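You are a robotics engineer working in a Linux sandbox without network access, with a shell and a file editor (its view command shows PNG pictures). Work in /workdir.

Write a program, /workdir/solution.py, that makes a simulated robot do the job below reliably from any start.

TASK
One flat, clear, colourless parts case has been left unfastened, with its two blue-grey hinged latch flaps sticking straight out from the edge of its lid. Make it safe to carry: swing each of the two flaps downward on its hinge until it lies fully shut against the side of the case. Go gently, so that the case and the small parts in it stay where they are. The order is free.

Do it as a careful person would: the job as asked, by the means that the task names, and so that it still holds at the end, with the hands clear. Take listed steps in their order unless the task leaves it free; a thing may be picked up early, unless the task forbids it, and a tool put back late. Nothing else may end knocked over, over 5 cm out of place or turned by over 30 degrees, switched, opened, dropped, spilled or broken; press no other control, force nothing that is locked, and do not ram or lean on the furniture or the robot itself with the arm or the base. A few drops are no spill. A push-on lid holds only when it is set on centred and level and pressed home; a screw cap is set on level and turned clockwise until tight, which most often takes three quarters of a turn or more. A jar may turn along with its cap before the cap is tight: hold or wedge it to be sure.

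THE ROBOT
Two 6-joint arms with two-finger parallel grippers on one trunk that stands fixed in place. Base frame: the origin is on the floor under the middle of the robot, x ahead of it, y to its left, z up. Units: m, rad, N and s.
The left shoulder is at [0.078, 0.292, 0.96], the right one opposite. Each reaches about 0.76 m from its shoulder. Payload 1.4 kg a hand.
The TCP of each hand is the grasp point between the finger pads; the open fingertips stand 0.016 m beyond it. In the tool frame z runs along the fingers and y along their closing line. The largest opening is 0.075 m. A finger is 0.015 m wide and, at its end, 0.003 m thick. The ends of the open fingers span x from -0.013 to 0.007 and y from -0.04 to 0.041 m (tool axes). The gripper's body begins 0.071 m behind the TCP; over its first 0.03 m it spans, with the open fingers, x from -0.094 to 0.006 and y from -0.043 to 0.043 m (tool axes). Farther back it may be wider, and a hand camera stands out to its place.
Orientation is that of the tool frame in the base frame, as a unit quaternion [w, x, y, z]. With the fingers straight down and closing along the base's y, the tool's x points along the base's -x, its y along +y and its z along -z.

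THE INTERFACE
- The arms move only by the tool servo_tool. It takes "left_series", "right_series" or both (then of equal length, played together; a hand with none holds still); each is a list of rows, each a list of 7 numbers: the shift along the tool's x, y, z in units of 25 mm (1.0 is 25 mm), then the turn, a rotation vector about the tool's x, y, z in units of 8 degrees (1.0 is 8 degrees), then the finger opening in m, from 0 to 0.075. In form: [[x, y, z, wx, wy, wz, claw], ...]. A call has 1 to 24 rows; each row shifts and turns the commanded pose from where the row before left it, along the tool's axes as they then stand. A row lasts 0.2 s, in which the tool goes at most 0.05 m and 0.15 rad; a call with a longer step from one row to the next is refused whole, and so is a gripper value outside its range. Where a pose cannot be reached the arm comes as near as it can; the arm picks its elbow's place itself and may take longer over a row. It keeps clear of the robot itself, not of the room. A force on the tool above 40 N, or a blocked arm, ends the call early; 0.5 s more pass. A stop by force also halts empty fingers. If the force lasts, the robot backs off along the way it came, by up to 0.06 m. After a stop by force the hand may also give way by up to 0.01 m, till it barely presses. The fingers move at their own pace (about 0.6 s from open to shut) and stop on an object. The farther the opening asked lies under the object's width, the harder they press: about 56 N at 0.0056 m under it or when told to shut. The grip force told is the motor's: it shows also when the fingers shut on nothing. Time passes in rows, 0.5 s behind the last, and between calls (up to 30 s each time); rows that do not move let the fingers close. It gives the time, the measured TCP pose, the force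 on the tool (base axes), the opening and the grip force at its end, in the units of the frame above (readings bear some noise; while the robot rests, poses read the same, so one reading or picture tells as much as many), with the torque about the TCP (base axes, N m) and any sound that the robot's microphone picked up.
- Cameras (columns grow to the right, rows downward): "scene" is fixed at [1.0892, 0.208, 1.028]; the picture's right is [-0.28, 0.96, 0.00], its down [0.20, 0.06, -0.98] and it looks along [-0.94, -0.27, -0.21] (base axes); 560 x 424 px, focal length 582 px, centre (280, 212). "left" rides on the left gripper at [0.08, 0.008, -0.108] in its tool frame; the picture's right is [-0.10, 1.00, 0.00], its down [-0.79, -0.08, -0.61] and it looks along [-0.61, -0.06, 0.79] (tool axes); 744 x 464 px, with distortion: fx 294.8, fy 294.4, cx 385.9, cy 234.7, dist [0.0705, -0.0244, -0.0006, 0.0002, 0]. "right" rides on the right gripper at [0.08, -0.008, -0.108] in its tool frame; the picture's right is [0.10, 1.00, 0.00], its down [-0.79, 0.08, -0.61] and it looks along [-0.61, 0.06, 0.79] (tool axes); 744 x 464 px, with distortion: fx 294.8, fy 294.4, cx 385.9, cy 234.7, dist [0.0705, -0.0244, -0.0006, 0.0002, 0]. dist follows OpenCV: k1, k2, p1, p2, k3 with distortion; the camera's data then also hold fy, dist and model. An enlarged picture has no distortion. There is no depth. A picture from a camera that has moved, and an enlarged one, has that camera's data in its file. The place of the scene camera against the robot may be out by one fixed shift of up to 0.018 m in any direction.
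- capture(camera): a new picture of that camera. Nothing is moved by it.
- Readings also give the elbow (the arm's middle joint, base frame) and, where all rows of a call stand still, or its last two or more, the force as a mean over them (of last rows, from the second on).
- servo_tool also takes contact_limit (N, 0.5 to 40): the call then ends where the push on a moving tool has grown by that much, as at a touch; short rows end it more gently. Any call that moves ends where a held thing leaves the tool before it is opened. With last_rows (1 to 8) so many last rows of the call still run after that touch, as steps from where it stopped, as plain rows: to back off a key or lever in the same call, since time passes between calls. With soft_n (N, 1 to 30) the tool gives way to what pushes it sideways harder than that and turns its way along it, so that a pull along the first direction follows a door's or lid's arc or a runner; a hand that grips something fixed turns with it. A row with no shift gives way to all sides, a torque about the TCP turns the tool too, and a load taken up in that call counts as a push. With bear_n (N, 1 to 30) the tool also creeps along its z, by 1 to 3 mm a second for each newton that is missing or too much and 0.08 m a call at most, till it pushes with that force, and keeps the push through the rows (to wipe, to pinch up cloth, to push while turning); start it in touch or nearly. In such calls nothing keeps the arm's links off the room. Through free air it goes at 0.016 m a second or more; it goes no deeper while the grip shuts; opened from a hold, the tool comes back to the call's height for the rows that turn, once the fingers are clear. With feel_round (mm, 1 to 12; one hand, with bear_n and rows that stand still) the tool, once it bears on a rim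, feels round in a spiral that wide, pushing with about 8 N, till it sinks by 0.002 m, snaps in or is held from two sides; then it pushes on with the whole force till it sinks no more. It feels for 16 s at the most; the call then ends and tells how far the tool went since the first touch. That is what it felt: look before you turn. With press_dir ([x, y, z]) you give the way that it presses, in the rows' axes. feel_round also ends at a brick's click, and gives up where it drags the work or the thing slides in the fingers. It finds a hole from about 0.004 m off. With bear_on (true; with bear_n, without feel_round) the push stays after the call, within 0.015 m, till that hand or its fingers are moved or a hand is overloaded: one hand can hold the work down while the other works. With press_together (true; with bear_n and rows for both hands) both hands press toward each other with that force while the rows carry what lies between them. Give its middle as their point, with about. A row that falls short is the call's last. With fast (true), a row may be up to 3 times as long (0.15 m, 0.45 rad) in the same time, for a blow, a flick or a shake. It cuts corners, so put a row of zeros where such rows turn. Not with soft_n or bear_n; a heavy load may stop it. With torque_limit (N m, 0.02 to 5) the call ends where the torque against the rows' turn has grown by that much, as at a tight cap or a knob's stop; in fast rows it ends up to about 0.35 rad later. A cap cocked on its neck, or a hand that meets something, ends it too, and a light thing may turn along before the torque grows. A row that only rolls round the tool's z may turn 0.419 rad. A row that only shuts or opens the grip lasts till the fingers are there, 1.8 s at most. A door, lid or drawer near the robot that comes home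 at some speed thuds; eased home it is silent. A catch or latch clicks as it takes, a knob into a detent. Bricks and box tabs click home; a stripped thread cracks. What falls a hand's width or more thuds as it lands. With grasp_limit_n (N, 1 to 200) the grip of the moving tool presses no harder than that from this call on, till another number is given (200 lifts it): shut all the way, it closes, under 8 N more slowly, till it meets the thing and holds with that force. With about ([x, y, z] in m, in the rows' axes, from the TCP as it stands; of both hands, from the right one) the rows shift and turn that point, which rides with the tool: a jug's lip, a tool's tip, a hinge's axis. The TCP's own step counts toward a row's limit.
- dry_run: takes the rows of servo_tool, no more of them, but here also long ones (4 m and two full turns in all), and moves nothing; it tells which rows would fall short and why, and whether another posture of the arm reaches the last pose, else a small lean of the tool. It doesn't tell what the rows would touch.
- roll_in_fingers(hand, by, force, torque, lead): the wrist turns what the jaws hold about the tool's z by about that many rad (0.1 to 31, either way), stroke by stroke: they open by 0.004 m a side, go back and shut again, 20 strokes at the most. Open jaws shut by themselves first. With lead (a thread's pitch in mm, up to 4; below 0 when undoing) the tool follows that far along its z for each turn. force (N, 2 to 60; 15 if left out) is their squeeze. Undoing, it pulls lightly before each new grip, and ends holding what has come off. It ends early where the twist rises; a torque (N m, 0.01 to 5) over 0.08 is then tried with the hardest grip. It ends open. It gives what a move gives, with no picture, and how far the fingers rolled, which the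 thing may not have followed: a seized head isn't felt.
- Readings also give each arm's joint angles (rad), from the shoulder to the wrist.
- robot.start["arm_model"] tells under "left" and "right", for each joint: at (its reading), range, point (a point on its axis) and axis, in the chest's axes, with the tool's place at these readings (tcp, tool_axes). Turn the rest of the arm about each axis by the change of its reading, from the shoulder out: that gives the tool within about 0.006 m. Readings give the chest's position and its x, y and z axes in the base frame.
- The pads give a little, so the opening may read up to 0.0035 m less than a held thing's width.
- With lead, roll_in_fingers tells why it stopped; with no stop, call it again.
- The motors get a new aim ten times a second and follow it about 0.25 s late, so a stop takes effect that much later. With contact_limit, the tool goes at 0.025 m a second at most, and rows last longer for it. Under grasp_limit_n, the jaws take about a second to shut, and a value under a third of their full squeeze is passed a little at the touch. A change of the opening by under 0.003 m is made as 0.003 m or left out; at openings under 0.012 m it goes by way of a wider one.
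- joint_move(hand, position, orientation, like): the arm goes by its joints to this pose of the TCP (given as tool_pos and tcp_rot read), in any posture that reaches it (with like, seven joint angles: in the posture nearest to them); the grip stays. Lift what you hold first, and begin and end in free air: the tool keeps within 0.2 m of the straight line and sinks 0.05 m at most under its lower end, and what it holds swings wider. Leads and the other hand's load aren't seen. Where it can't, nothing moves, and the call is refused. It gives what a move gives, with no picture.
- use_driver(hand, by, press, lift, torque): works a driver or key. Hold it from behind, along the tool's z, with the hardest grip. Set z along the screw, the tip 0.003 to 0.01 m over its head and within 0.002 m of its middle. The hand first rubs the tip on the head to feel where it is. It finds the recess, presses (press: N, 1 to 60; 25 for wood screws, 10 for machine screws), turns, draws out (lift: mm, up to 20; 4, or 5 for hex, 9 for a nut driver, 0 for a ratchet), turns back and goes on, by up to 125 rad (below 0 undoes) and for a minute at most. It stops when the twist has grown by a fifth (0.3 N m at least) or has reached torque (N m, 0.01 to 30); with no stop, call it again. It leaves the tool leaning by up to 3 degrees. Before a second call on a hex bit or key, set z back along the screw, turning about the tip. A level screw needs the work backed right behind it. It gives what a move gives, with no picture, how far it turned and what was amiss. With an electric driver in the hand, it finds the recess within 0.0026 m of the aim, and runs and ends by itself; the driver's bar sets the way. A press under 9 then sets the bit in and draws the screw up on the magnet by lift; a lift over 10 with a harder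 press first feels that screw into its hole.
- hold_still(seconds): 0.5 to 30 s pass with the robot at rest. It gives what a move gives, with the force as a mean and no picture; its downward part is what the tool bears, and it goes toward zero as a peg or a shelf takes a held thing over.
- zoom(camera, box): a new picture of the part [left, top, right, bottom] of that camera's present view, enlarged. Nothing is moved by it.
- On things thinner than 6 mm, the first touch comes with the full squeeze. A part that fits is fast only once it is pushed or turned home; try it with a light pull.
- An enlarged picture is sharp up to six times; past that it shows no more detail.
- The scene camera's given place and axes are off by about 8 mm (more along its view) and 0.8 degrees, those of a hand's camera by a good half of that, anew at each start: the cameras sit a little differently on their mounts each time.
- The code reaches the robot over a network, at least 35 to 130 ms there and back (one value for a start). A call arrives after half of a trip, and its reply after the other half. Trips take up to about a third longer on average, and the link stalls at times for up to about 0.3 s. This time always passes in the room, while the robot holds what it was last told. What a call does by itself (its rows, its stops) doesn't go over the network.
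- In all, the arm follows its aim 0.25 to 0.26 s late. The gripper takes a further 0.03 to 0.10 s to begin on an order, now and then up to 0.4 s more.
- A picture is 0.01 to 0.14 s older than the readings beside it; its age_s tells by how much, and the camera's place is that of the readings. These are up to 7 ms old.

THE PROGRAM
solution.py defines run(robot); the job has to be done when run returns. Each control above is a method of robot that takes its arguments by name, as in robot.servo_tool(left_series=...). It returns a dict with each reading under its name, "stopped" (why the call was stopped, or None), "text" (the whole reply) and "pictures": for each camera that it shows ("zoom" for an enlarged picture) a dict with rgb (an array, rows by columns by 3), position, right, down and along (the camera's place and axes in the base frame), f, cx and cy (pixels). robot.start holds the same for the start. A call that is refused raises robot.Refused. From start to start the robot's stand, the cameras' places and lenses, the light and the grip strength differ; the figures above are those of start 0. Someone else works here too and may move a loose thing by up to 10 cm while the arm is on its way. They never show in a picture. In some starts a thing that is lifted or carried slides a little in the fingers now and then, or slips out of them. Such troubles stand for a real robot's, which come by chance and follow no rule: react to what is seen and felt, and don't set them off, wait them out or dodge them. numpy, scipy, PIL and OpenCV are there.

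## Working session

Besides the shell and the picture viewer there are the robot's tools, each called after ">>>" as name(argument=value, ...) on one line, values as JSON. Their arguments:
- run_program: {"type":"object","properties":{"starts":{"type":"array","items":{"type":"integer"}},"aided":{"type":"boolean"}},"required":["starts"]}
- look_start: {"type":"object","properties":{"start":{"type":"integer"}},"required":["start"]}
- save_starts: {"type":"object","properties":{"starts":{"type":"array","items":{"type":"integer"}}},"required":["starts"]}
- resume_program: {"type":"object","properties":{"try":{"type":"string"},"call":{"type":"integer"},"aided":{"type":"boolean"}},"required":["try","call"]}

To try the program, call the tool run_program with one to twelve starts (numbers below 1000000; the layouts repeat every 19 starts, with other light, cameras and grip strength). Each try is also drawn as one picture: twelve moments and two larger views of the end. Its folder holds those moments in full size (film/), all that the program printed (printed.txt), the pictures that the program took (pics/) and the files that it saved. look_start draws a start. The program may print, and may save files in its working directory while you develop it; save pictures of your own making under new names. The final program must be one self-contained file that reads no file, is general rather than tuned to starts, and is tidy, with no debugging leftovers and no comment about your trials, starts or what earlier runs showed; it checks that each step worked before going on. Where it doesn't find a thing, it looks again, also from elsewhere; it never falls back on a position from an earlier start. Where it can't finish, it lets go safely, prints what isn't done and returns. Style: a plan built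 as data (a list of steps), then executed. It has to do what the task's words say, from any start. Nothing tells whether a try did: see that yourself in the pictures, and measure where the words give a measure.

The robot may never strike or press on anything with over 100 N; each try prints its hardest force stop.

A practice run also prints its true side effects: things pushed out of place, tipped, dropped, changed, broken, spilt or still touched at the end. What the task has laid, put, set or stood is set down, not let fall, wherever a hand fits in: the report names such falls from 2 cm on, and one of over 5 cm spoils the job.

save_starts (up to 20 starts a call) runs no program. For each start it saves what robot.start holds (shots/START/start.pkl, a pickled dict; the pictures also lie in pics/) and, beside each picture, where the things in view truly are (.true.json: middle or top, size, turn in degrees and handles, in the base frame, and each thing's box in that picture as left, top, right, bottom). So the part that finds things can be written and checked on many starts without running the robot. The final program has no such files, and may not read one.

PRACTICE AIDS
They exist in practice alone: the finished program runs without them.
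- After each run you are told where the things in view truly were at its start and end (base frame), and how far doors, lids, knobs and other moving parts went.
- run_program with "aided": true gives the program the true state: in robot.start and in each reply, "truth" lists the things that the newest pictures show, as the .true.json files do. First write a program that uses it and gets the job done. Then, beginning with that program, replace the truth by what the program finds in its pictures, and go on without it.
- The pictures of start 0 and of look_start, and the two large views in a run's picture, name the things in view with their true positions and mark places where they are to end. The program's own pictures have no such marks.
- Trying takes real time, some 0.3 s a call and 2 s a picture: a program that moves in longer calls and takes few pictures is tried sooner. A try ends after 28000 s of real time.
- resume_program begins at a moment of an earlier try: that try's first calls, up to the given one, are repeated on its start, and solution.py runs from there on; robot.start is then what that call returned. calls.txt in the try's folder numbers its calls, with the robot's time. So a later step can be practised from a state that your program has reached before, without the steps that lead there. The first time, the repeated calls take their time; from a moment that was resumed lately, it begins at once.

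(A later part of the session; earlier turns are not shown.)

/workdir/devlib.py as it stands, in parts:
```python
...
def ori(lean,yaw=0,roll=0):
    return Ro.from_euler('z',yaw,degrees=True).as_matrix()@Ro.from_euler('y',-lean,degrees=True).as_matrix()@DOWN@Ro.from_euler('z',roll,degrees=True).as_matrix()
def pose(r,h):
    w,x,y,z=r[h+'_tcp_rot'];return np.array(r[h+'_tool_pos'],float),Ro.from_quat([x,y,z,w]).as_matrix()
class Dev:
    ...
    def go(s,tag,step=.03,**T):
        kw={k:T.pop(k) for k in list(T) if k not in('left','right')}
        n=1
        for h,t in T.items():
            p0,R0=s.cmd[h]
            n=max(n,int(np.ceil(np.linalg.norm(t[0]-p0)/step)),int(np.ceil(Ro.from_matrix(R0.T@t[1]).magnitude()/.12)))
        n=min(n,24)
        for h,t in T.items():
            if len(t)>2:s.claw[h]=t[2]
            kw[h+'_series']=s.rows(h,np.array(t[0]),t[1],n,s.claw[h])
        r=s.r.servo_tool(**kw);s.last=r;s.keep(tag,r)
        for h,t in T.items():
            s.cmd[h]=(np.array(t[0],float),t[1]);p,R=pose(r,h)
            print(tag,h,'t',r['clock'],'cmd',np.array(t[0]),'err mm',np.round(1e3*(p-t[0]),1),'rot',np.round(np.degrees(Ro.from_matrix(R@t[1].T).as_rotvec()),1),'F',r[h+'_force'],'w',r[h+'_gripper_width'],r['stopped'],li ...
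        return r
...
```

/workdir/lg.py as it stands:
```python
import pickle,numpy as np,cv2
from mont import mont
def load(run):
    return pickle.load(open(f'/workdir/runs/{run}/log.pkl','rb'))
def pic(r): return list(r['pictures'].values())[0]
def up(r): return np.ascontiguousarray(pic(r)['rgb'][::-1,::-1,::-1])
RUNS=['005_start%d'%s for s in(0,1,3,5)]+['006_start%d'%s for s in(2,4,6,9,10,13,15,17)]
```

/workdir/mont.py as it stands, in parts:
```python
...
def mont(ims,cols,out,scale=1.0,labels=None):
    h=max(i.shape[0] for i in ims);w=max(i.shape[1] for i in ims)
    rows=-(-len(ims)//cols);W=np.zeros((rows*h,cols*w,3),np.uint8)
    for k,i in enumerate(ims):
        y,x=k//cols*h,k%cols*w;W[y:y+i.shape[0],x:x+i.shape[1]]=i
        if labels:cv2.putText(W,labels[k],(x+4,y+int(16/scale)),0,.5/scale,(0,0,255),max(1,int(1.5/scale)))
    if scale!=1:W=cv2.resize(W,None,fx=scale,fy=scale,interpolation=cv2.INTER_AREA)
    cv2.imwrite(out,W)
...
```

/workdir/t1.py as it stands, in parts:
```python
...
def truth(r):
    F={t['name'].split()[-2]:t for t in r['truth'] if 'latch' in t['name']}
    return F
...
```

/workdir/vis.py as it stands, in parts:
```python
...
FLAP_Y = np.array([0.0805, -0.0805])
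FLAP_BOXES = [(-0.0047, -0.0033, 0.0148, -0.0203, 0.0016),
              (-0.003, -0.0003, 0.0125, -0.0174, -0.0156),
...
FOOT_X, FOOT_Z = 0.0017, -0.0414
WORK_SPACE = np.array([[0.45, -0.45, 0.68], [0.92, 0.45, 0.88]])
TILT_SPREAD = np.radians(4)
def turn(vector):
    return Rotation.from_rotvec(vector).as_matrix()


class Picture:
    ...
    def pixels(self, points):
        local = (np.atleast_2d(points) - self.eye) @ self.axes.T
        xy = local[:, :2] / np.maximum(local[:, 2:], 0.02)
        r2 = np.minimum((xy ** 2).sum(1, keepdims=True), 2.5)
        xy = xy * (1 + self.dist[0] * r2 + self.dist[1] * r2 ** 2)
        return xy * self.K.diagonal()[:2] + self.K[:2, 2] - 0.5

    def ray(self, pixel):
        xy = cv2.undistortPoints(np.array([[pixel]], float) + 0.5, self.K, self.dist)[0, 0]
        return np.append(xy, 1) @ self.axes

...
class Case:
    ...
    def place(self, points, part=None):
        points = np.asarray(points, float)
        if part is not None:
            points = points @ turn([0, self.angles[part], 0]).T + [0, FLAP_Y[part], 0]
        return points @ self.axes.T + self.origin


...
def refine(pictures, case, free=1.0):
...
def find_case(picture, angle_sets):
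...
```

```bash
cd /workdir; python3 - <<'E'
s=open('vis.py').read()
a=s.index('FLAP_BOXES =');b=s.index('WORK_SPACE =')
s=s[:a]+'''FLAP_BOXES = [(-0.0046, -0.0032, 0.0148, -0.0202, 0.0016),
              (-0.0032, -0.0001, 0.0124, -0.0162, -0.0146),
              (-0.0032, 0.0005, 0.0121, -0.0009, 0.0011)]
RIB_X, RIB_PITCH = 0.0029, 0.0228
FOOT_X, FOOT_Z = 0.0017, -0.0414
'''+s[b:]
open('vis.py','w').write(s)
E
cat > t2.py <<'E'
from t1 import *
from collections import defaultdict
S=defaultdict(list)
for n in RUNS:
    L=dict(load(n))
    for i,h in enumerate(('left','right')):
        for tag,ks in(('survey',['surveyz']),('look',['look_left','look_right']),('ready',['ready_left','ready_right']),('after',['after_'+h])):
            r=L[tag+' '+h];P=Picture(pic(r));F=truth(r)
            ang=np.radians([F[g]['now'] if g in F else 90 for g in('left','right')])
            c=find_case(P,[np.round(ang/np.pi*2)*np.pi/2])
            if c is None or min(c.support)<.7:print(n,tag,h,c and np.array(c.support),np.degrees(ang));continue
            c2=refine([P]+[Picture(pic(L[k+' '+h])) for k in ks],c)
            hinge=lambda c:c.place([0,FLAP_Y[i],0]);loc=lambda c:c.axes.T@(P.eye-hinge(c))
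            S[tag].append(np.r_[np.degrees(c.angles-ang)[[i,1-i]],np.degrees(c2.angles-ang)[i],1e3*(hinge(c)-hinge(c2)),np.degrees(c.state-c2.state)[3:6],1e3*(hinge(c2)-F[h]['pivot']),np.degrees(c2.state[3:6])])
np.set_printoptions(precision=1)
print('ang near/far/zoomed | hinge native-zoom | rot native-zoom | hinge vs truth | rot')
for k,v in S.items():print(k,len(v),'\n sd ',np.sqrt(np.mean(np.square(v),0)),'\n max',np.abs(v).max(0))
A=[];
for n in RUNS:
    L=dict(load(n))
    for h in('left','right'):A.append(up(L['open '+h])[150:400])
mont(A,4,'pics/m.png',.55)
E
python3 t2.py
```

```text
005_start1 after left [0.787 0.578 0.284] [33.9 90. ]
006_start2 after right [0.745 0.583 0.368] [ 0.  33.1]
006_start9 ready left [1.    0.617 0.284] [90. 90.]
ang near/far/zoomed | hinge native-zoom | rot native-zoom | hinge vs truth | rot
survey 24 
 sd  [ 0.9  0.9  0.6  0.3  0.3  0.3  0.1  0.1  0.1  6.7  7.7 10.9  2.5  1.8  1.8] 
 max [ 3.   1.7  1.   0.8  0.8  0.6  0.1  0.3  0.2 14.5 15.3 19.3  6.3  4.2  4.2]
look 24 
 sd  [1.  0.6 0.3 0.2 0.2 0.2 0.1 0.2 0.1 5.6 5.9 8.4 2.8 1.8 1.4] 
 max [ 1.9  1.7  0.6  0.3  0.7  0.7  0.2  0.8  0.2 15.  11.4 16.8  7.4  4.6  2.9]
ready 23 
 sd  [0.5 0.8 0.4 0.2 0.  0.1 0.1 0.3 0.2 6.1 3.5 7.3 2.8 1.8 1.4] 
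 max [ 0.8  1.2  0.7  0.4  0.1  0.2  0.1  0.6  0.2 15.6  6.8 14.8  7.3  4.4  2.9]
after 22 
 sd  [1.6 0.5 0.6 0.2 0.1 0.1 0.  0.2 0.1 5.4 5.9 8.5 2.9 1.6 1.5] 
 max [ 2.3  1.1  2.5  0.5  0.3  0.4  0.1  0.3  0.2 14.1 10.8 18.5  7.3  4.2  3.1]
```

View /workdir/pics/m.png

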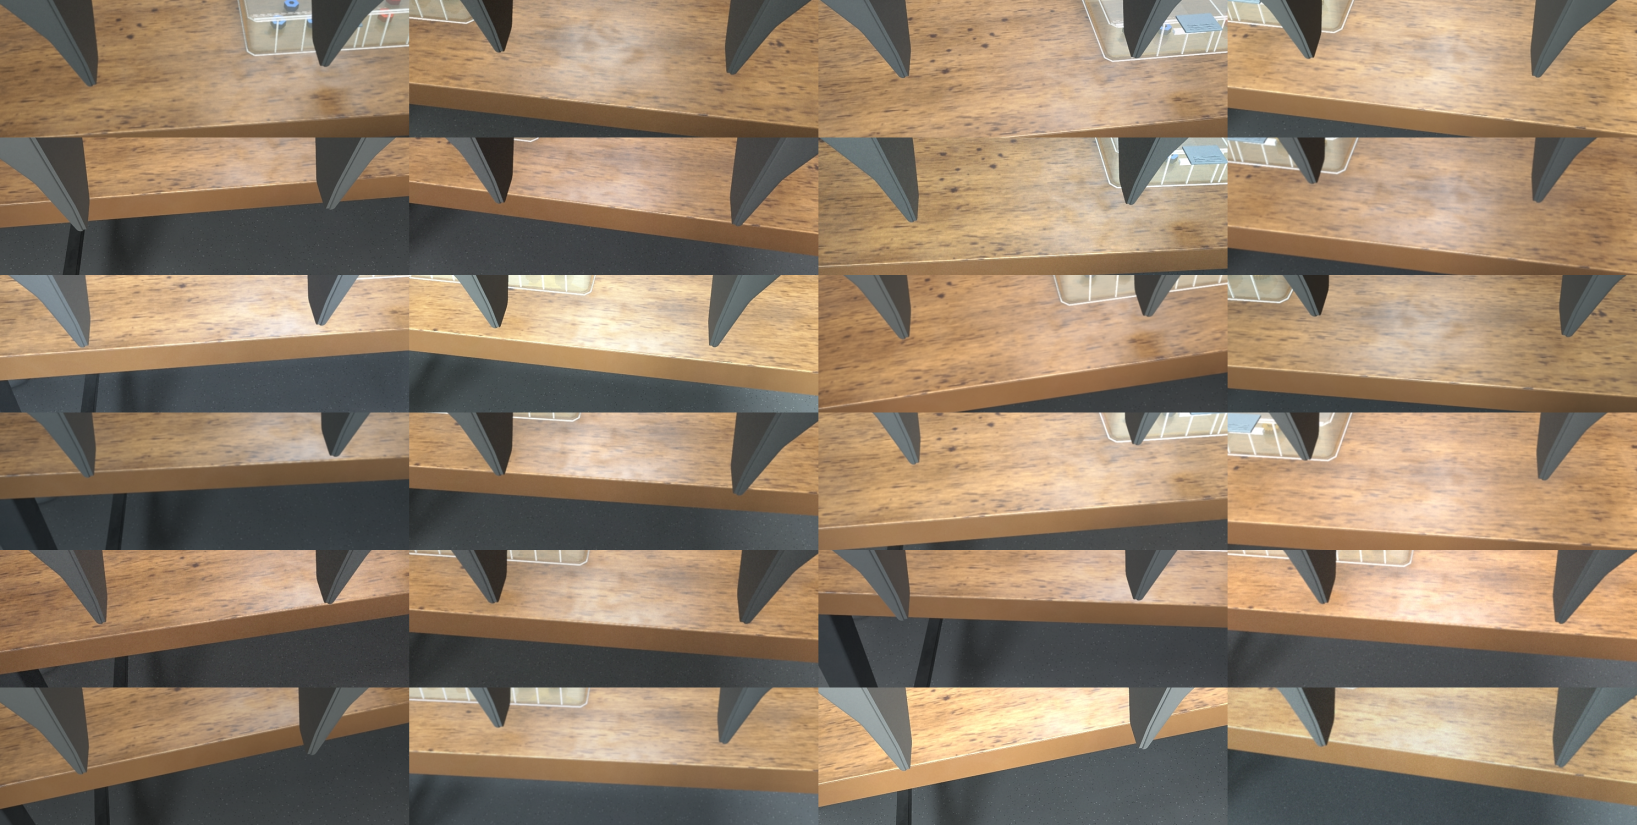

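```bash
cd /workdir; cat >> vis.py <<'E'


TIP = np.array([0.006, 0.0, 0.016])
TIP_HALF_GAP = 0.0012


def finger_end(picture, position, axes, side):
    """Pixel of one open finger's end, or None."""
    nominal = position + axes @ (TIP + [0, side, 0])
    centre, aside = picture.pixels([nominal, nominal + 0.001 * axes[:, 1]])
    across = aside - centre
    ahead = np.array([across[1], -across[0]])
    grid = np.arange(-18, 18.01, 0.2)
    spots = centre + grid[None, :, None] * across + grid[:, None, None] * ahead
    red = map_coordinates(picture.rgb[..., 0], [spots[..., 1], spots[..., 0]], order=1, mode="nearest")
    red = cv2.GaussianBlur(red, (0, 0), 1).astype(np.uint8)
    level = cv2.threshold(red, 0, 1, cv2.THRESH_OTSU)[0]
    level = max(level, 0.72 * np.median(red[-30:]))
    dark = cv2.morphologyEx((red <= level).astype(np.uint8), cv2.MORPH_OPEN, np.ones((7, 7), np.uint8))
    labels = cv2.connectedComponents(dark)[1]
    if not labels[0].any():
        return None
    finger = labels == np.bincount(labels[0][labels[0] > 0]).argmax()
    rows, columns = np.nonzero(finger)
    end = rows.max()
    if not 15 < end < len(grid) - 10 or finger[end - 5].sum() > 25 or finger[end - 15].sum() > 38:
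        return None
    return centre + grid[end] * ahead + np.interp(columns[rows > end - 5].mean(), np.arange(len(grid)), grid) * across


def tip_shift(picture, position, axes, opening):
    half = opening / 2 + TIP_HALF_GAP
    ends = [finger_end(picture, position, axes, s * half) for s in (-1, 1)]
    if ends[0] is None or ends[1] is None:
        return None
    a, b = (picture.ray(e) for e in ends)
    depths = np.linalg.lstsq(np.column_stack([-a, b]), 2 * half * axes[:, 1], rcond=None)[0]
    skew = np.linalg.norm(depths[1] * b - depths[0] * a - 2 * half * axes[:, 1])
    middle = picture.eye + (depths[0] * a + depths[1] * b) / 2
    return axes.T @ (middle - position) - TIP, skew, depths
E
cat > t3.py <<'E'
from t1 import *
from devlib import pose
np.set_printoptions(precision=1)
rows=[];SH=[]
for n in RUNS:
    log=load(n);L=dict(log)
    for i,h in enumerate(('left','right')):
        k=[t for t,_ in log].index('open '+h);mv=log[1][1];p,R=pose(mv,h)
        o=tip_shift(Picture(pic(L['open '+h])),p,R,mv[h+'_gripper_width'])
        if o is None:print(n,h,'no tips');continue
        sh,skew,dep=o;SH.append(sh)
        k=[t for t,_ in log].index('ready '+h);P=Picture(pic(log[k][1]));F=truth(log[k][1])
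        c=find_case(P,[np.radians([F[g]['now'] for g in('left','right')])])
        if min(c.support)<.7:print(n,h,'no fit');continue
        p0,R0=pose(log[k-1][1],h);tip0=p0+R0@(TIP+sh)
        Y=turn([0,0,c.state[5]]);rel0=c.axes.T@(tip0-c.place([0,FLAP_Y[i],0]));prev=90;res=[]
        for t,r in log[k+3:]:
            if t!='mv':break
            p,R=pose(r,h);A=rel0+Y.T@(p+R@(TIP+sh)-tip0);a=truth(r)[h]['now']
            if a<prev-1.5 and a>5:
                d=A@[-np.cos(np.radians(a)),0,np.sin(np.radians(a))];s=A@[-np.sin(np.radians(a)),0,-np.cos(np.radians(a))];res.append((a,d*1e3,s*1e3));rows.append(res[-1])
            prev=a
        print(n[4:],h[0],'shift',sh*1e3,'skew %.1f dd %.1f'%(skew*1e3,1e3*(dep[1]-dep[0])),'y %.0f'%(rel0[1]*1e3),' '.join('%d:%.1f@%d'%x for x in res[::2]))
print(np.mean(SH,0)*1e3,np.std(SH,0)*1e3)
rows=np.array(rows)
for a in range(10,90,10):
    m=(rows[:,0]>=a)&(rows[:,0]<a+10);print(a,m.sum(),rows[m,1].mean().round(1),rows[m,1].std().round(1))
E
python3 t3.py
```

```text
start0 l shift [ 2.7 -1.4  0.4] skew 0.3 dd -4.5 y -0 74:6.9@17 46:7.6@21 36:7.7@25
start0 r shift [-0.4 -1.3 -0.6] skew 1.0 dd 4.8 y -6 85:6.4@15 50:6.9@14 20:11.2@19 14:12.8@31
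start1 l shift [ 0.6  1.3 -0.5] skew 0.2 dd -4.5 y -2 82:1.3@26 62:5.6@22 52:6.0@12 42:6.0@9 34:5.3@6
005_start1 right no fit
005_start3 left no tips
005_start3 right no tips
start5 l shift [-3.  -0.  10.6] skew 0.5 dd -4.5 y 2 87:6.5@18 61:7.3@18 41:8.0@21 31:9.5@23
start5 r shift [-3.8  2.7  1.9] skew 0.1 dd 4.7 y -0 86:5.7@18 60:6.0@17 42:6.2@24 25:9.1@24
start2 l shift [ 1.   0.7 -4.6] skew 0.7 dd -4.7 y 3 79:6.0@17 54:7.1@19 30:9.0@26
start2 r shift [-4.5  4.3  7.2] skew 0.2 dd 4.6 y -0 83:6.6@19 58:6.5@20 42:6.9@20
start4 l shift [  1.2  -1.  -10.1] skew 0.4 dd -4.6 y -1 77:6.1@16 47:7.4@18 26:10.5@24
start4 r shift [  3.   -2.4 -12.1] skew 0.1 dd 4.6 y -3 87:6.6@15 59:6.0@16 38:6.3@23 19:11.0@26
start6 l shift [  2.1  -2.1 -10. ] skew 0.1 dd -4.6 y 2 84:5.2@18 51:6.6@20 34:8.0@23 16:12.8@31
006_start6 right no tips
006_start9 left no fit
start9 r shift [-0.5  3.  -4.5] skew 0.1 dd 4.7 y -1 84:6.2@19 61:7.0@18 44:6.7@23 34:7.4@20
start10 l shift [-1.8 -3.9  0.7] skew 0.0 dd -4.7 y -5 86:6.7@20 65:7.4@18 45:7.7@20 27:10.2@24
start10 r shift [  5.4  -1.9 -10.1] skew 0.6 dd 4.6 y 2 81:5.8@17 55:6.4@19 38:6.6@27 15:11.3@17
006_start13 left no tips
start13 r shift [ 0.3 -3.1 -3. ] skew 0.2 dd 4.7 y 1 81:6.4@20 53:6.6@22 43:6.7@25 37:7.3@17 31:7.0@14 23:5.2@10
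006_start15 left no tips
start15 r shift [-7.7  1.2  0.2] skew 0.4 dd 4.5 y 1 79:6.7@22 63:6.4@22 55:7.1@12 42:6.9@7
006_start17 left no tips
start17 r shift [ 2.2 -2.5 -2. ] skew 0.2 dd 4.6 y 1 69:6.2@15 45:6.1@18 30:7.6@26
[-0.7 -0.2 -1.9] [3.7 2.4 5.9]
10 9 12.0 0.9
20 14 9.0 2.3
30 23 7.3 1.0
40 20 6.8 0.6
50 17 6.8 0.5
60 14 6.6 0.5
70 10 6.1 1.4
80 12 5.7 1.4
```

```bash
cd /workdir; cat > solution.py <<'E'
import sys;sys.path.insert(0,'/workdir')
from devlib import *
def run(robot):
    D=Dev(robot)
    D.go('mv',left=(np.array([.55,.13,.95]),ori(52,-12),0))
    for x in (.66,.70,.74):
        r=robot.dry_run(left_series=D.rows('left',np.array([x,.03,.785]),ori(52,-12),1,0))
        print({k:v for k,v in r.items() if k!='text'},'|',r['text'])
    D.go('far',left=(np.array([.76,.03,.95]),ori(52,-12),0))
    print([l for l in D.last['text'].split('\n') if not l.startswith(('left_','right','chest','clock'))])
    D.go('mv',left=(np.array([.55,.13,.95]),ori(52,-12),0))
E
```

```text
(no output)
```

>>> run_program(starts=[2], aided=true)

```text
start 2: the program ran to its end; ended at 8 s after 6 calls; force stops 0; side effects: none; picture: runs/007_start2/film.png
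truly, at the start (base frame, m): upper clear parts case left latch middle [0.676, 0.03, 0.797], turned to 90.0 degrees (shut 0.0, open 90.0); upper clear parts case right latch middle [0.676, -0.131, 0.797], turned to 90.0 degrees (shut 0.0, open 90.0)
truly, at the end (base frame, m): upper clear parts case left latch middle [0.676, 0.03, 0.797], turned to 90.0 degrees (shut 0.0, open 90.0); upper clear parts case right latch middle [0.676, -0.131, 0.797], turned to 90.0 degrees (shut 0.0, open 90.0); wheel hex middle [0.725, 0.066, 0.756], turned -105.0 degrees; wheel hex middle [0.723, 0.034, 0.756], turned -113.0 degrees; wheel hex middle [0.749, 0.049, 0.756], turned -104.0 degrees; wheel hex middle [0.725, -0.033, 0.756], turned -96.0 degrees; wheel hex middle [0.723, -0.065, 0.756], turned -80.0 degrees; wheel hex middle [0.749, -0.05, 0.756], turned -98.0 degrees; upper clear parts case lid middle [0.78, -0.05, 0.794], turned to -0.0 degrees (shut 0.0, open 115.0); cream spur gear middle [0.822, 0.049, 0.757], turned -90.0 degrees; upper clear parts case middle [0.778, -0.05, 0.77], turned -90.0 degrees; brass pinion middle [0.725, -0.133, 0.757], turned -71.0 degrees; rod end middle [0.817, -0.033, 0.755], turned -94.0 degrees
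truly, parts that move: upper clear parts case left latch turns from 0 (shut) to 90 (open) degrees: 90 at the start, 90 to 90 on the way, 90 at the end; upper clear parts case right latch turns from 0 (shut) to 90 (open) degrees: 90 at the start, 90 to 90 on the way, 90 at the end; upper clear parts case lid turns from 0 (shut) to 115 (open) degrees: -0 at the start, -0 to -0 on the way, -0 at the end
756], 'size': [0.014, 0.012, 0.006], 'yaw': -113.0, 'tilt': 0, 'foot_top_z': [0.753, 0.759]}, {'name': 'wheel hex', 'centre': [0.749, 0.049, 0.756], 'size': [0.014, 0.012, 0.006], 'yaw': -104.0, 'tilt': 0, 'foot_top_z': [0.753, 0.759]}, {'name': 'wheel hex', 'centre': [0.725, -0.033, 0.756], 'size': [0.014, 0.012, 0.006], 'yaw': -96.0, 'tilt': 0, 'foot_top_z': [0.753, 0.759]}, {'name': 'wheel hex', 'centre': [0.723, -0.065, 0.756], 'size': [0.014, 0.012, 0.006], 'yaw': -80.0, 'tilt': 0, 'foot_top_z': [0.753, 0.759]}, {'name': 'wheel hex', 'centre': [0.749, -0.05, 0.756], 'size': [0.014, 0.012, 0.006], 'yaw': -98.0, 'tilt': 0, 'foot_top_z': [0.753, 0.759]}, {'name': 'upper clear parts case lid', 'centre': [0.78, -0.05, 0.794], 'handles': [[0.687, -0.05, 0.794]], 'moves': 'turns', 'axis': [0.0, 1.0, 0.0], 'pivot': [0.872, -0.05, 0.793], 'now': -0.0, 'shut_open': [0.0, 115.0]}, {'name': 'cream spur gear', 'centre': [0.822, 0.049, 0.757], 'size': [0.04, 0.04, 0.008], 'yaw': -90.0, 'tilt': 0, 'foot_top_z': [0.753, 0.761]}, {'name': 'upper clear parts case', 'centre': [0.778, -0.05, 0.77], 'size': [0.298, 0.188, 0.041], 'yaw': -90.0, 'tilt': 0, 'foot_top_z': [0.75, 0.791]}, {'name': 'rod end', 'centre': [0.817, -0.033, 0.755], 'size': [0.022, 0.008, 0.005], 'yaw': -94.0, 'tilt': 0, 'foot_top_z': [0.753, 0.758]}, {'name': 'brass pinion', 'centre': [0.725, -0.133, 0.757], 'size': [0.018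, 0.018, 0.008], 'yaw': -71.0, 'tilt': 0, 'foot_top_z': [0.753, 0.761]}, {'name': 'rod end', 'centre': [0.815, -0.065, 0.755], 'size': [0.022, 0.008, 0.005], 'yaw': -81.0, 'tilt': 0, 'foot_top_z': [0.753, 0.758]}, {'name': 'brass pinion', 'centre': [0.723, -0.165, 0.757], 'size': [0.018, 0.018, 0.008], 'yaw': -98.0, 'tilt': 0, 'foot_top_z': [0.753, 0.761]}, {'name': 'brass pinion', 'centre': [0.749, -0.15, 0.757], 'size': [0.018, 0.018, 0.008], 'yaw': -97.0, 'tilt': 0, 'foot_top_z': [0.753, 0.761]}], 'pictures': {}} | left hand would fall short: row 1 (row 1: the arm is stretched; short by 0.043 m and 0.0 rad; no clear posture reaches the last pose from here)
far left t 5.5 cmd [0.76 0.03 0.95] err mm [-76.4  36.8  -0.4] rot [ 0.2  0.2 -0.3] F [3.1, -0.7, 0.4] w 0.0 None [] []
['left hand out of reach, approached as far as the arm can: row 6 (row 6: the arm is stretched; short by 0.027 m and 0.0 rad)', "left joints allow a turn about the tool's z of: [0.698, -0.349]"]
mv left t 7.8 cmd [0.55 0.13 0.95] err mm [-76.7  33.4  -4.8] rot [0.2 0.5 0.4] F [5.5, -3.5, 0.7] w 0.0 None [] []
```

```bash
cd /workdir && cat vis.py
```

```text
import itertools
import cv2
import numpy as np
from scipy.ndimage import map_coordinates
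from scipy.optimize import least_squares
from scipy.spatial.transform import Rotation

FLAP_Y = np.array([0.0805, -0.0805])
FLAP_BOXES = [(-0.0046, -0.0032, 0.0148, -0.0202, 0.0016),
              (-0.0032, -0.0001, 0.0124, -0.0162, -0.0146),
              (-0.0032, 0.0005, 0.0121, -0.0009, 0.0011)]
RIB_X, RIB_PITCH = 0.0029, 0.0228
FOOT_X, FOOT_Z = 0.0017, -0.0414
WORK_SPACE = np.array([[0.45, -0.45, 0.68], [0.92, 0.45, 0.88]])
TILT_SPREAD = np.radians(4)


def turn(vector):
    return Rotation.from_rotvec(vector).as_matrix()


class Picture:
    def __init__(self, data):
        self.rgb = data["rgb"].astype(np.float32)
        self.eye = np.array(data["position"], float)
        self.axes = np.array([data["right"], data["down"], data["along"]], float)
        self.f = data["f"]
        self.K = np.array([[self.f, 0, data["cx"]], [0, data.get("fy", self.f), data["cy"]], [0, 0, 1]])
        self.dist = np.array(data.get("dist", np.zeros(5)), float)
        self.size = np.array(self.rgb.shape[1::-1])
        log = np.log(cv2.GaussianBlur(self.rgb, (0, 0), 0.7) + 12)
        cyan, violet = log[..., 1] - log[..., 0], log[..., 2] - log[..., 1]
        self.blue = cyan + violet - 2.5 * np.maximum(violet - np.maximum(cyan, 0), 0)
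        self.white = log[..., 2]

    def pixels(self, points):
        local = (np.atleast_2d(points) - self.eye) @ self.axes.T
        xy = local[:, :2] / np.maximum(local[:, 2:], 0.02)
        r2 = np.minimum((xy ** 2).sum(1, keepdims=True), 2.5)
        xy = xy * (1 + self.dist[0] * r2 + self.dist[1] * r2 ** 2)
        return xy * self.K.diagonal()[:2] + self.K[:2, 2] - 0.5

    def ray(self, pixel):
        xy = cv2.undistortPoints(np.array([[pixel]], float) + 0.5, self.K, self.dist)[0, 0]
        return np.append(xy, 1) @ self.axes

    def holds(self, pixels, margin=2):
        return np.all((pixels > margin) & (pixels < self.size - 1 - margin), axis=-1)


class Case:
    """state: hinge middle x, y, z; tilt x, y; yaw; the two flap angles."""

    def __init__(self, state):
        self.state = np.array(state, float)
        self.origin, self.angles = self.state[:3], self.state[6:]
        self.axes = turn([*self.state[3:5], 0]) @ turn([0, 0, self.state[5]])

    def place(self, points, part=None):
        points = np.asarray(points, float)
        if part is not None:
            points = points @ turn([0, self.angles[part], 0]).T + [0, FLAP_Y[part], 0]
        return points @ self.axes.T + self.origin


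def box_corners(box):
    x0, x1, half, z0, z1 = box
    return np.array(list(itertools.product((x0, x1), (-half, half), (z0, z1))))


def flap_hull(picture, case, flap):
    corners = np.vstack([box_corners(b) for b in FLAP_BOXES[:2]])
    return cv2.convexHull(picture.pixels(case.place(corners, flap)).astype(np.float32))


def blue_patches(picture):
    blue, found = picture.blue, []
    for level in np.arange(0.0, 0.45, 0.035):
        mask = cv2.morphologyEx((blue > level).astype(np.uint8), cv2.MORPH_OPEN, np.ones((3, 3), np.uint8))
        for contour in cv2.findContours(mask, cv2.RETR_LIST, cv2.CHAIN_APPROX_SIMPLE)[0]:
            area = -cv2.contourArea(contour, True)
            length = max(cv2.minAreaRect(contour)[1]) + 1
            if area < 30 or area < 0.75 * cv2.contourArea(cv2.convexHull(contour)) \
                    or not 0.04 < length / picture.f < 0.45:
                continue
            contrast = patch_contrast(picture, contour, length)
            if contrast > 0.04:
                moments = cv2.moments(contour)
                found.append(dict(centre=np.array([moments["m10"], moments["m01"]]) / moments["m00"],
                                  area=area + cv2.arcLength(contour, True) / 2, length=length, contrast=contrast))
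    kept = []
    for patch in sorted(found, key=lambda p: -p["contrast"]):
        if all(np.linalg.norm(patch["centre"] - k["centre"]) > 0.15 * k["length"]
               or abs(np.log(patch["length"] / k["length"])) > 0.2 for k in kept):
            kept.append(patch)
    return kept


def flap_candidates(picture, patches, angle, most=8):
    corners = np.vstack([box_corners(b) for b in FLAP_BOXES[:2]]) - box_corners(FLAP_BOXES[0]).mean(0)
    corners = corners @ turn([0, angle, 0]).T
    out = []
    for patch in patches:
        ray = picture.ray(patch["centre"])
        depth = picture.f * 0.035 / patch["length"]
        hull = cv2.convexHull(picture.pixels(picture.eye + depth * ray + corners).astype(np.float32))
        scale = max(cv2.minAreaRect(hull)[1]) / patch["length"]
        point = picture.eye + depth * scale * ray
        fullness = patch["area"] * scale ** 2 / (cv2.contourArea(hull) + 1)
        if np.all(point > WORK_SPACE[0]) and np.all(point < WORK_SPACE[1]) and 0.55 < fullness < 1.9:
            out.append(dict(patch, point=point))
    return out[:most]


def patch_contrast(picture, contour, length):
    contour = np.round(contour).astype(np.int32)
    pad = max(3, int(0.12 * length))
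    x, y, w, h = cv2.boundingRect(contour)
    x0, y0 = max(x - pad, 0), max(y - pad, 0)
    window = picture.blue[y0:max(y + h + pad, 0), x0:max(x + w + pad, 0)]
    if window.size == 0:
        return 0.0
    inside = cv2.fillPoly(np.zeros(window.shape, np.uint8), [contour - [x0, y0]], 1) > 0
    gap = cv2.distanceTransform((~inside).astype(np.uint8), cv2.DIST_L2, 3)
    ring = (gap > 1) & (gap <= pad)
    if inside.sum() < 10 or ring.sum() < 10:
        return 0.0
    return float(np.percentile(window[inside], 30) - np.percentile(window[ring], 70))


def case_from_patches(picture, left, right, angles):
    along = left["point"] - right["point"]
    guess = [*(left["point"] + right["point"]) / 2, 0, 0, np.arctan2(-along[0], along[1])]

    def misfit(pose):
        case, out = Case([*pose, *angles]), list(pose[3:5] / TILT_SPREAD)
        for flap, patch in enumerate((left, right)):
            hull = flap_hull(picture, case, flap)
            centre = picture.pixels(case.place(box_corners(FLAP_BOXES[0]).mean(0), flap))[0]
            out += list((centre - patch["centre"]) / (0.03 * patch["length"]))
            out.append(np.log((cv2.contourArea(hull) + 1) / patch["area"]) / 0.15)
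            out.append(np.log((max(cv2.minAreaRect(hull)[1]) + 1) / patch["length"]) / 0.08)
        return out

    fit = least_squares(misfit, guess, diff_step=None, x_scale=[.01, .01, .01, .05, .05, .05], max_nfev=15,
                        jac=lambda p: slopes(misfit, p))
    return Case([*fit.x, *angles]), fit.cost


def slopes(function, point, step=3e-4):
    base = np.array(function(point))
    return np.array([(np.array(function(point + d)) - base) / step for d in np.eye(len(point)) * step]).T


def outline_samples(picture, case, flap):
    corners = [box_corners(b) for b in FLAP_BOXES]
    flat = [picture.pixels(case.place(c, flap)).astype(np.float32) for c in corners]
    hulls = [cv2.convexHull(f) for f in flat]
    points, normals, tags = [], [], []
    for k, (solid, pixels) in enumerate(zip(corners, flat)):
        order = cv2.convexHull(pixels, returnPoints=False)[:, 0]
        for a, b in zip(order, np.roll(order, -1)):
            count = int(np.linalg.norm(solid[a] - solid[b]) / 0.002)
            edge = pixels[b] - pixels[a]
            if count < 4 or np.linalg.norm(edge) < 4:
                continue
            normal = np.array([edge[1], -edge[0]]) / np.linalg.norm(edge)
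            normal *= np.sign(normal @ (pixels[a] - pixels.mean(0)))
            for t in np.linspace(0.1, 0.9, count):
                spot = tuple(map(float, pixels[a] + t * edge))
                if all(cv2.pointPolygonTest(h, spot, False) < 0 for j, h in enumerate(hulls) if j != k):
                    points.append(solid[a] + t * (solid[b] - solid[a]))
                    normals.append(normal)
                    tags.append((k, a, b, t))
    return np.reshape(points, (-1, 3)), np.reshape(normals, (-1, 2)), tags


def line_points():
    ribs = [(RIB_X, RIB_PITCH * (k + 0.5), z) for k in range(-6, 6) for z in np.linspace(-0.037, -0.01, 7)]
    foot = [(FOOT_X, y, FOOT_Z) for y in np.linspace(-0.135, 0.135, 40)]
    return np.array(ribs + foot), np.array([(0, 0, 1)] * len(ribs) + [(0, 1, 0)] * len(foot))


def line_samples(picture, case):
    points, ways = line_points()
    pixels = picture.pixels(case.place(points))
    along = picture.pixels(case.place(points + 0.001 * ways)) - pixels
    normals = along[:, ::-1] * [1, -1] / (np.linalg.norm(along, axis=1, keepdims=True) + 1e-9)
    hulls = [flap_hull(picture, case, flap) for flap in (0, 1)]
    free = [all(cv2.pointPolygonTest(h, tuple(map(float, p)), True) < -3 for h in hulls) for p in pixels]
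    free = np.array(free) & ~((abs(abs(points[:, 1]) - FLAP_Y[0]) < 0.016) & (points[:, 2] > -0.022))
    return points[free], normals[free], np.flatnonzero(free)


def profiles(image, pixels, normals, offsets):
    tangents = normals[:, ::-1] * [1, -1]
    spots = pixels[:, None] + offsets[..., None] * normals[:, None]
    return np.mean([map_coordinates(image, np.moveaxis((spots + s * tangents[:, None])[..., ::-1], -1, 0),
                                    order=1, mode="nearest") for s in (-1.5, 0, 1.5)], axis=0)


def match(picture, case, part, reach):
    points, normals, tags = line_samples(picture, case) if part is None else outline_samples(picture, case, part)
    placed = case.place(points, part)
    pixels = picture.pixels(placed)
    per_mm = 0.001 * picture.f / np.maximum((placed - picture.eye) @ picture.axes[2], 0.05)[:, None]
    steps = np.linspace(-1, 1, 41)
    offsets = steps * np.maximum(reach * per_mm, 2)
    if part is None:
        side = np.maximum(1.1 * per_mm, 2)
        at = lambda shift: profiles(picture.white, pixels, normals, offsets + shift * side)
        response = (at(-0.3) + at(0) + at(0.3)) / 3 - 0.25 * (at(-1) + at(1)) - 0.5 * np.maximum(at(-1), at(1))
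    else:
        side = np.maximum(0.3 * per_mm, 1)
        at = lambda shift: profiles(picture.blue, pixels, normals, offsets + shift * side)
        response = 0.5 * (np.minimum(at(-1), at(-2)) + at(-1)) - at(1)
    best = np.argmax(response * (1 - 0.3 * steps ** 2), axis=1)
    rows = np.arange(len(points))
    seen = picture.holds(pixels)
    good = seen & (response[rows, best] > 0.03) & (best > 0) & (best < len(steps) - 1)
    return dict(part=part, points=points[good], normals=normals[good], seen=int(seen.sum()), total=len(points),
                found=(pixels + offsets[rows, best][:, None] * normals)[good],
                tolerance=np.maximum(0.15 * per_mm[good, 0], 0.5), picture=picture,
                tags=[t for t, g in zip(tags, good) if g])


def gaps(case, m):
    pixels = m["picture"].pixels(case.place(m["points"], m["part"]))
    return ((pixels - m["found"]) * m["normals"]).sum(1) / m["tolerance"]


def refine(pictures, case, free=1.0):
    start = case.angles
    for reach, parts in [(4, (0, 1)), (3, (0, 1)), (4, (0, 1, None)), (3, (0, 1, None)),
                         (1.5, (0, 1, None)), (1, (0, 1, None))]:
        matches = [match(p, case, part, reach) for p in pictures for part in parts]
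        hold = free * (0.15 if len(parts) == 2 else 1.0)

        def misfit(state):
            trial = Case(state)
            edges = np.concatenate([gaps(trial, m) for m in matches]) / reach
            soft = np.sign(edges) * np.sqrt(np.log1p(edges ** 2))
            return np.concatenate([soft, state[3:5] / TILT_SPREAD, (state[6:] - start) / hold])

        case = Case(least_squares(misfit, case.state, jac=lambda s: slopes(misfit, s, 1e-6),
                                  x_scale=[.01] * 3 + [.1] * 5, max_nfev=12).x)
    case.support = [sum((abs(gaps(case, m)) < 2).sum() for m in matches if m["part"] == part)
                    / max(sum(m["seen"] for m in matches if m["part"] == part), 20) for part in (0, 1, None)]
    case.matches = matches
    return case


def find_case(picture, angle_sets):
    patches, guesses = blue_patches(picture), []
    for angles in angle_sets:
        for left, right in itertools.product(*(flap_candidates(picture, patches, a) for a in angles)):
            along = left["point"] - right["point"]
            if along[1] > 0.07 and 0.1 < np.linalg.norm(along) < 0.25 and abs(along[2]) < 0.07:
                guesses.append(case_from_patches(picture, left, right, angles))
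    best = None
    for guess, cost in sorted(guesses, key=lambda g: g[1])[:6]:
        if cost < 25:
            case = refine([picture], guess)
            if best is None or sum(case.support) > sum(best.support):
                best = case
            if min(best.support) > 0.75:
                break
    return best


TIP = np.array([0.006, 0.0, 0.016])
TIP_HALF_GAP = 0.0012


def finger_end(picture, position, axes, side):
    """Pixel of one open finger's end, or None."""
    nominal = position + axes @ (TIP + [0, side, 0])
    centre, aside = picture.pixels([nominal, nominal + 0.001 * axes[:, 1]])
    across = aside - centre
    ahead = np.array([across[1], -across[0]])
    grid = np.arange(-18, 18.01, 0.2)
    spots = centre + grid[None, :, None] * across + grid[:, None, None] * ahead
    red = map_coordinates(picture.rgb[..., 0], [spots[..., 1], spots[..., 0]], order=1, mode="nearest")
    red = cv2.GaussianBlur(red, (0, 0), 1).astype(np.uint8)
    level = cv2.threshold(red, 0, 1, cv2.THRESH_OTSU)[0]
    level = max(level, 0.72 * np.median(red[-30:]))
    dark = cv2.morphologyEx((red <= level).astype(np.uint8), cv2.MORPH_OPEN, np.ones((7, 7), np.uint8))
    labels = cv2.connectedComponents(dark)[1]
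    if not labels[0].any():
        return None
    finger = labels == np.bincount(labels[0][labels[0] > 0]).argmax()
    rows, columns = np.nonzero(finger)
    end = rows.max()
    if not 15 < end < len(grid) - 10 or finger[end - 5].sum() > 25 or finger[end - 15].sum() > 38:
        return None
    return centre + grid[end] * ahead + np.interp(columns[rows > end - 5].mean(), np.arange(len(grid)), grid) * across


def tip_shift(picture, position, axes, opening):
    half = opening / 2 + TIP_HALF_GAP
    ends = [finger_end(picture, position, axes, s * half) for s in (-1, 1)]
    if ends[0] is None or ends[1] is None:
        return None
    a, b = (picture.ray(e) for e in ends)
    depths = np.linalg.lstsq(np.column_stack([-a, b]), 2 * half * axes[:, 1], rcond=None)[0]
    skew = np.linalg.norm(depths[1] * b - depths[0] * a - 2 * half * axes[:, 1])
    middle = picture.eye + (depths[0] * a + depths[1] * b) / 2
    return axes.T @ (middle - position) - TIP, skew, depths
```

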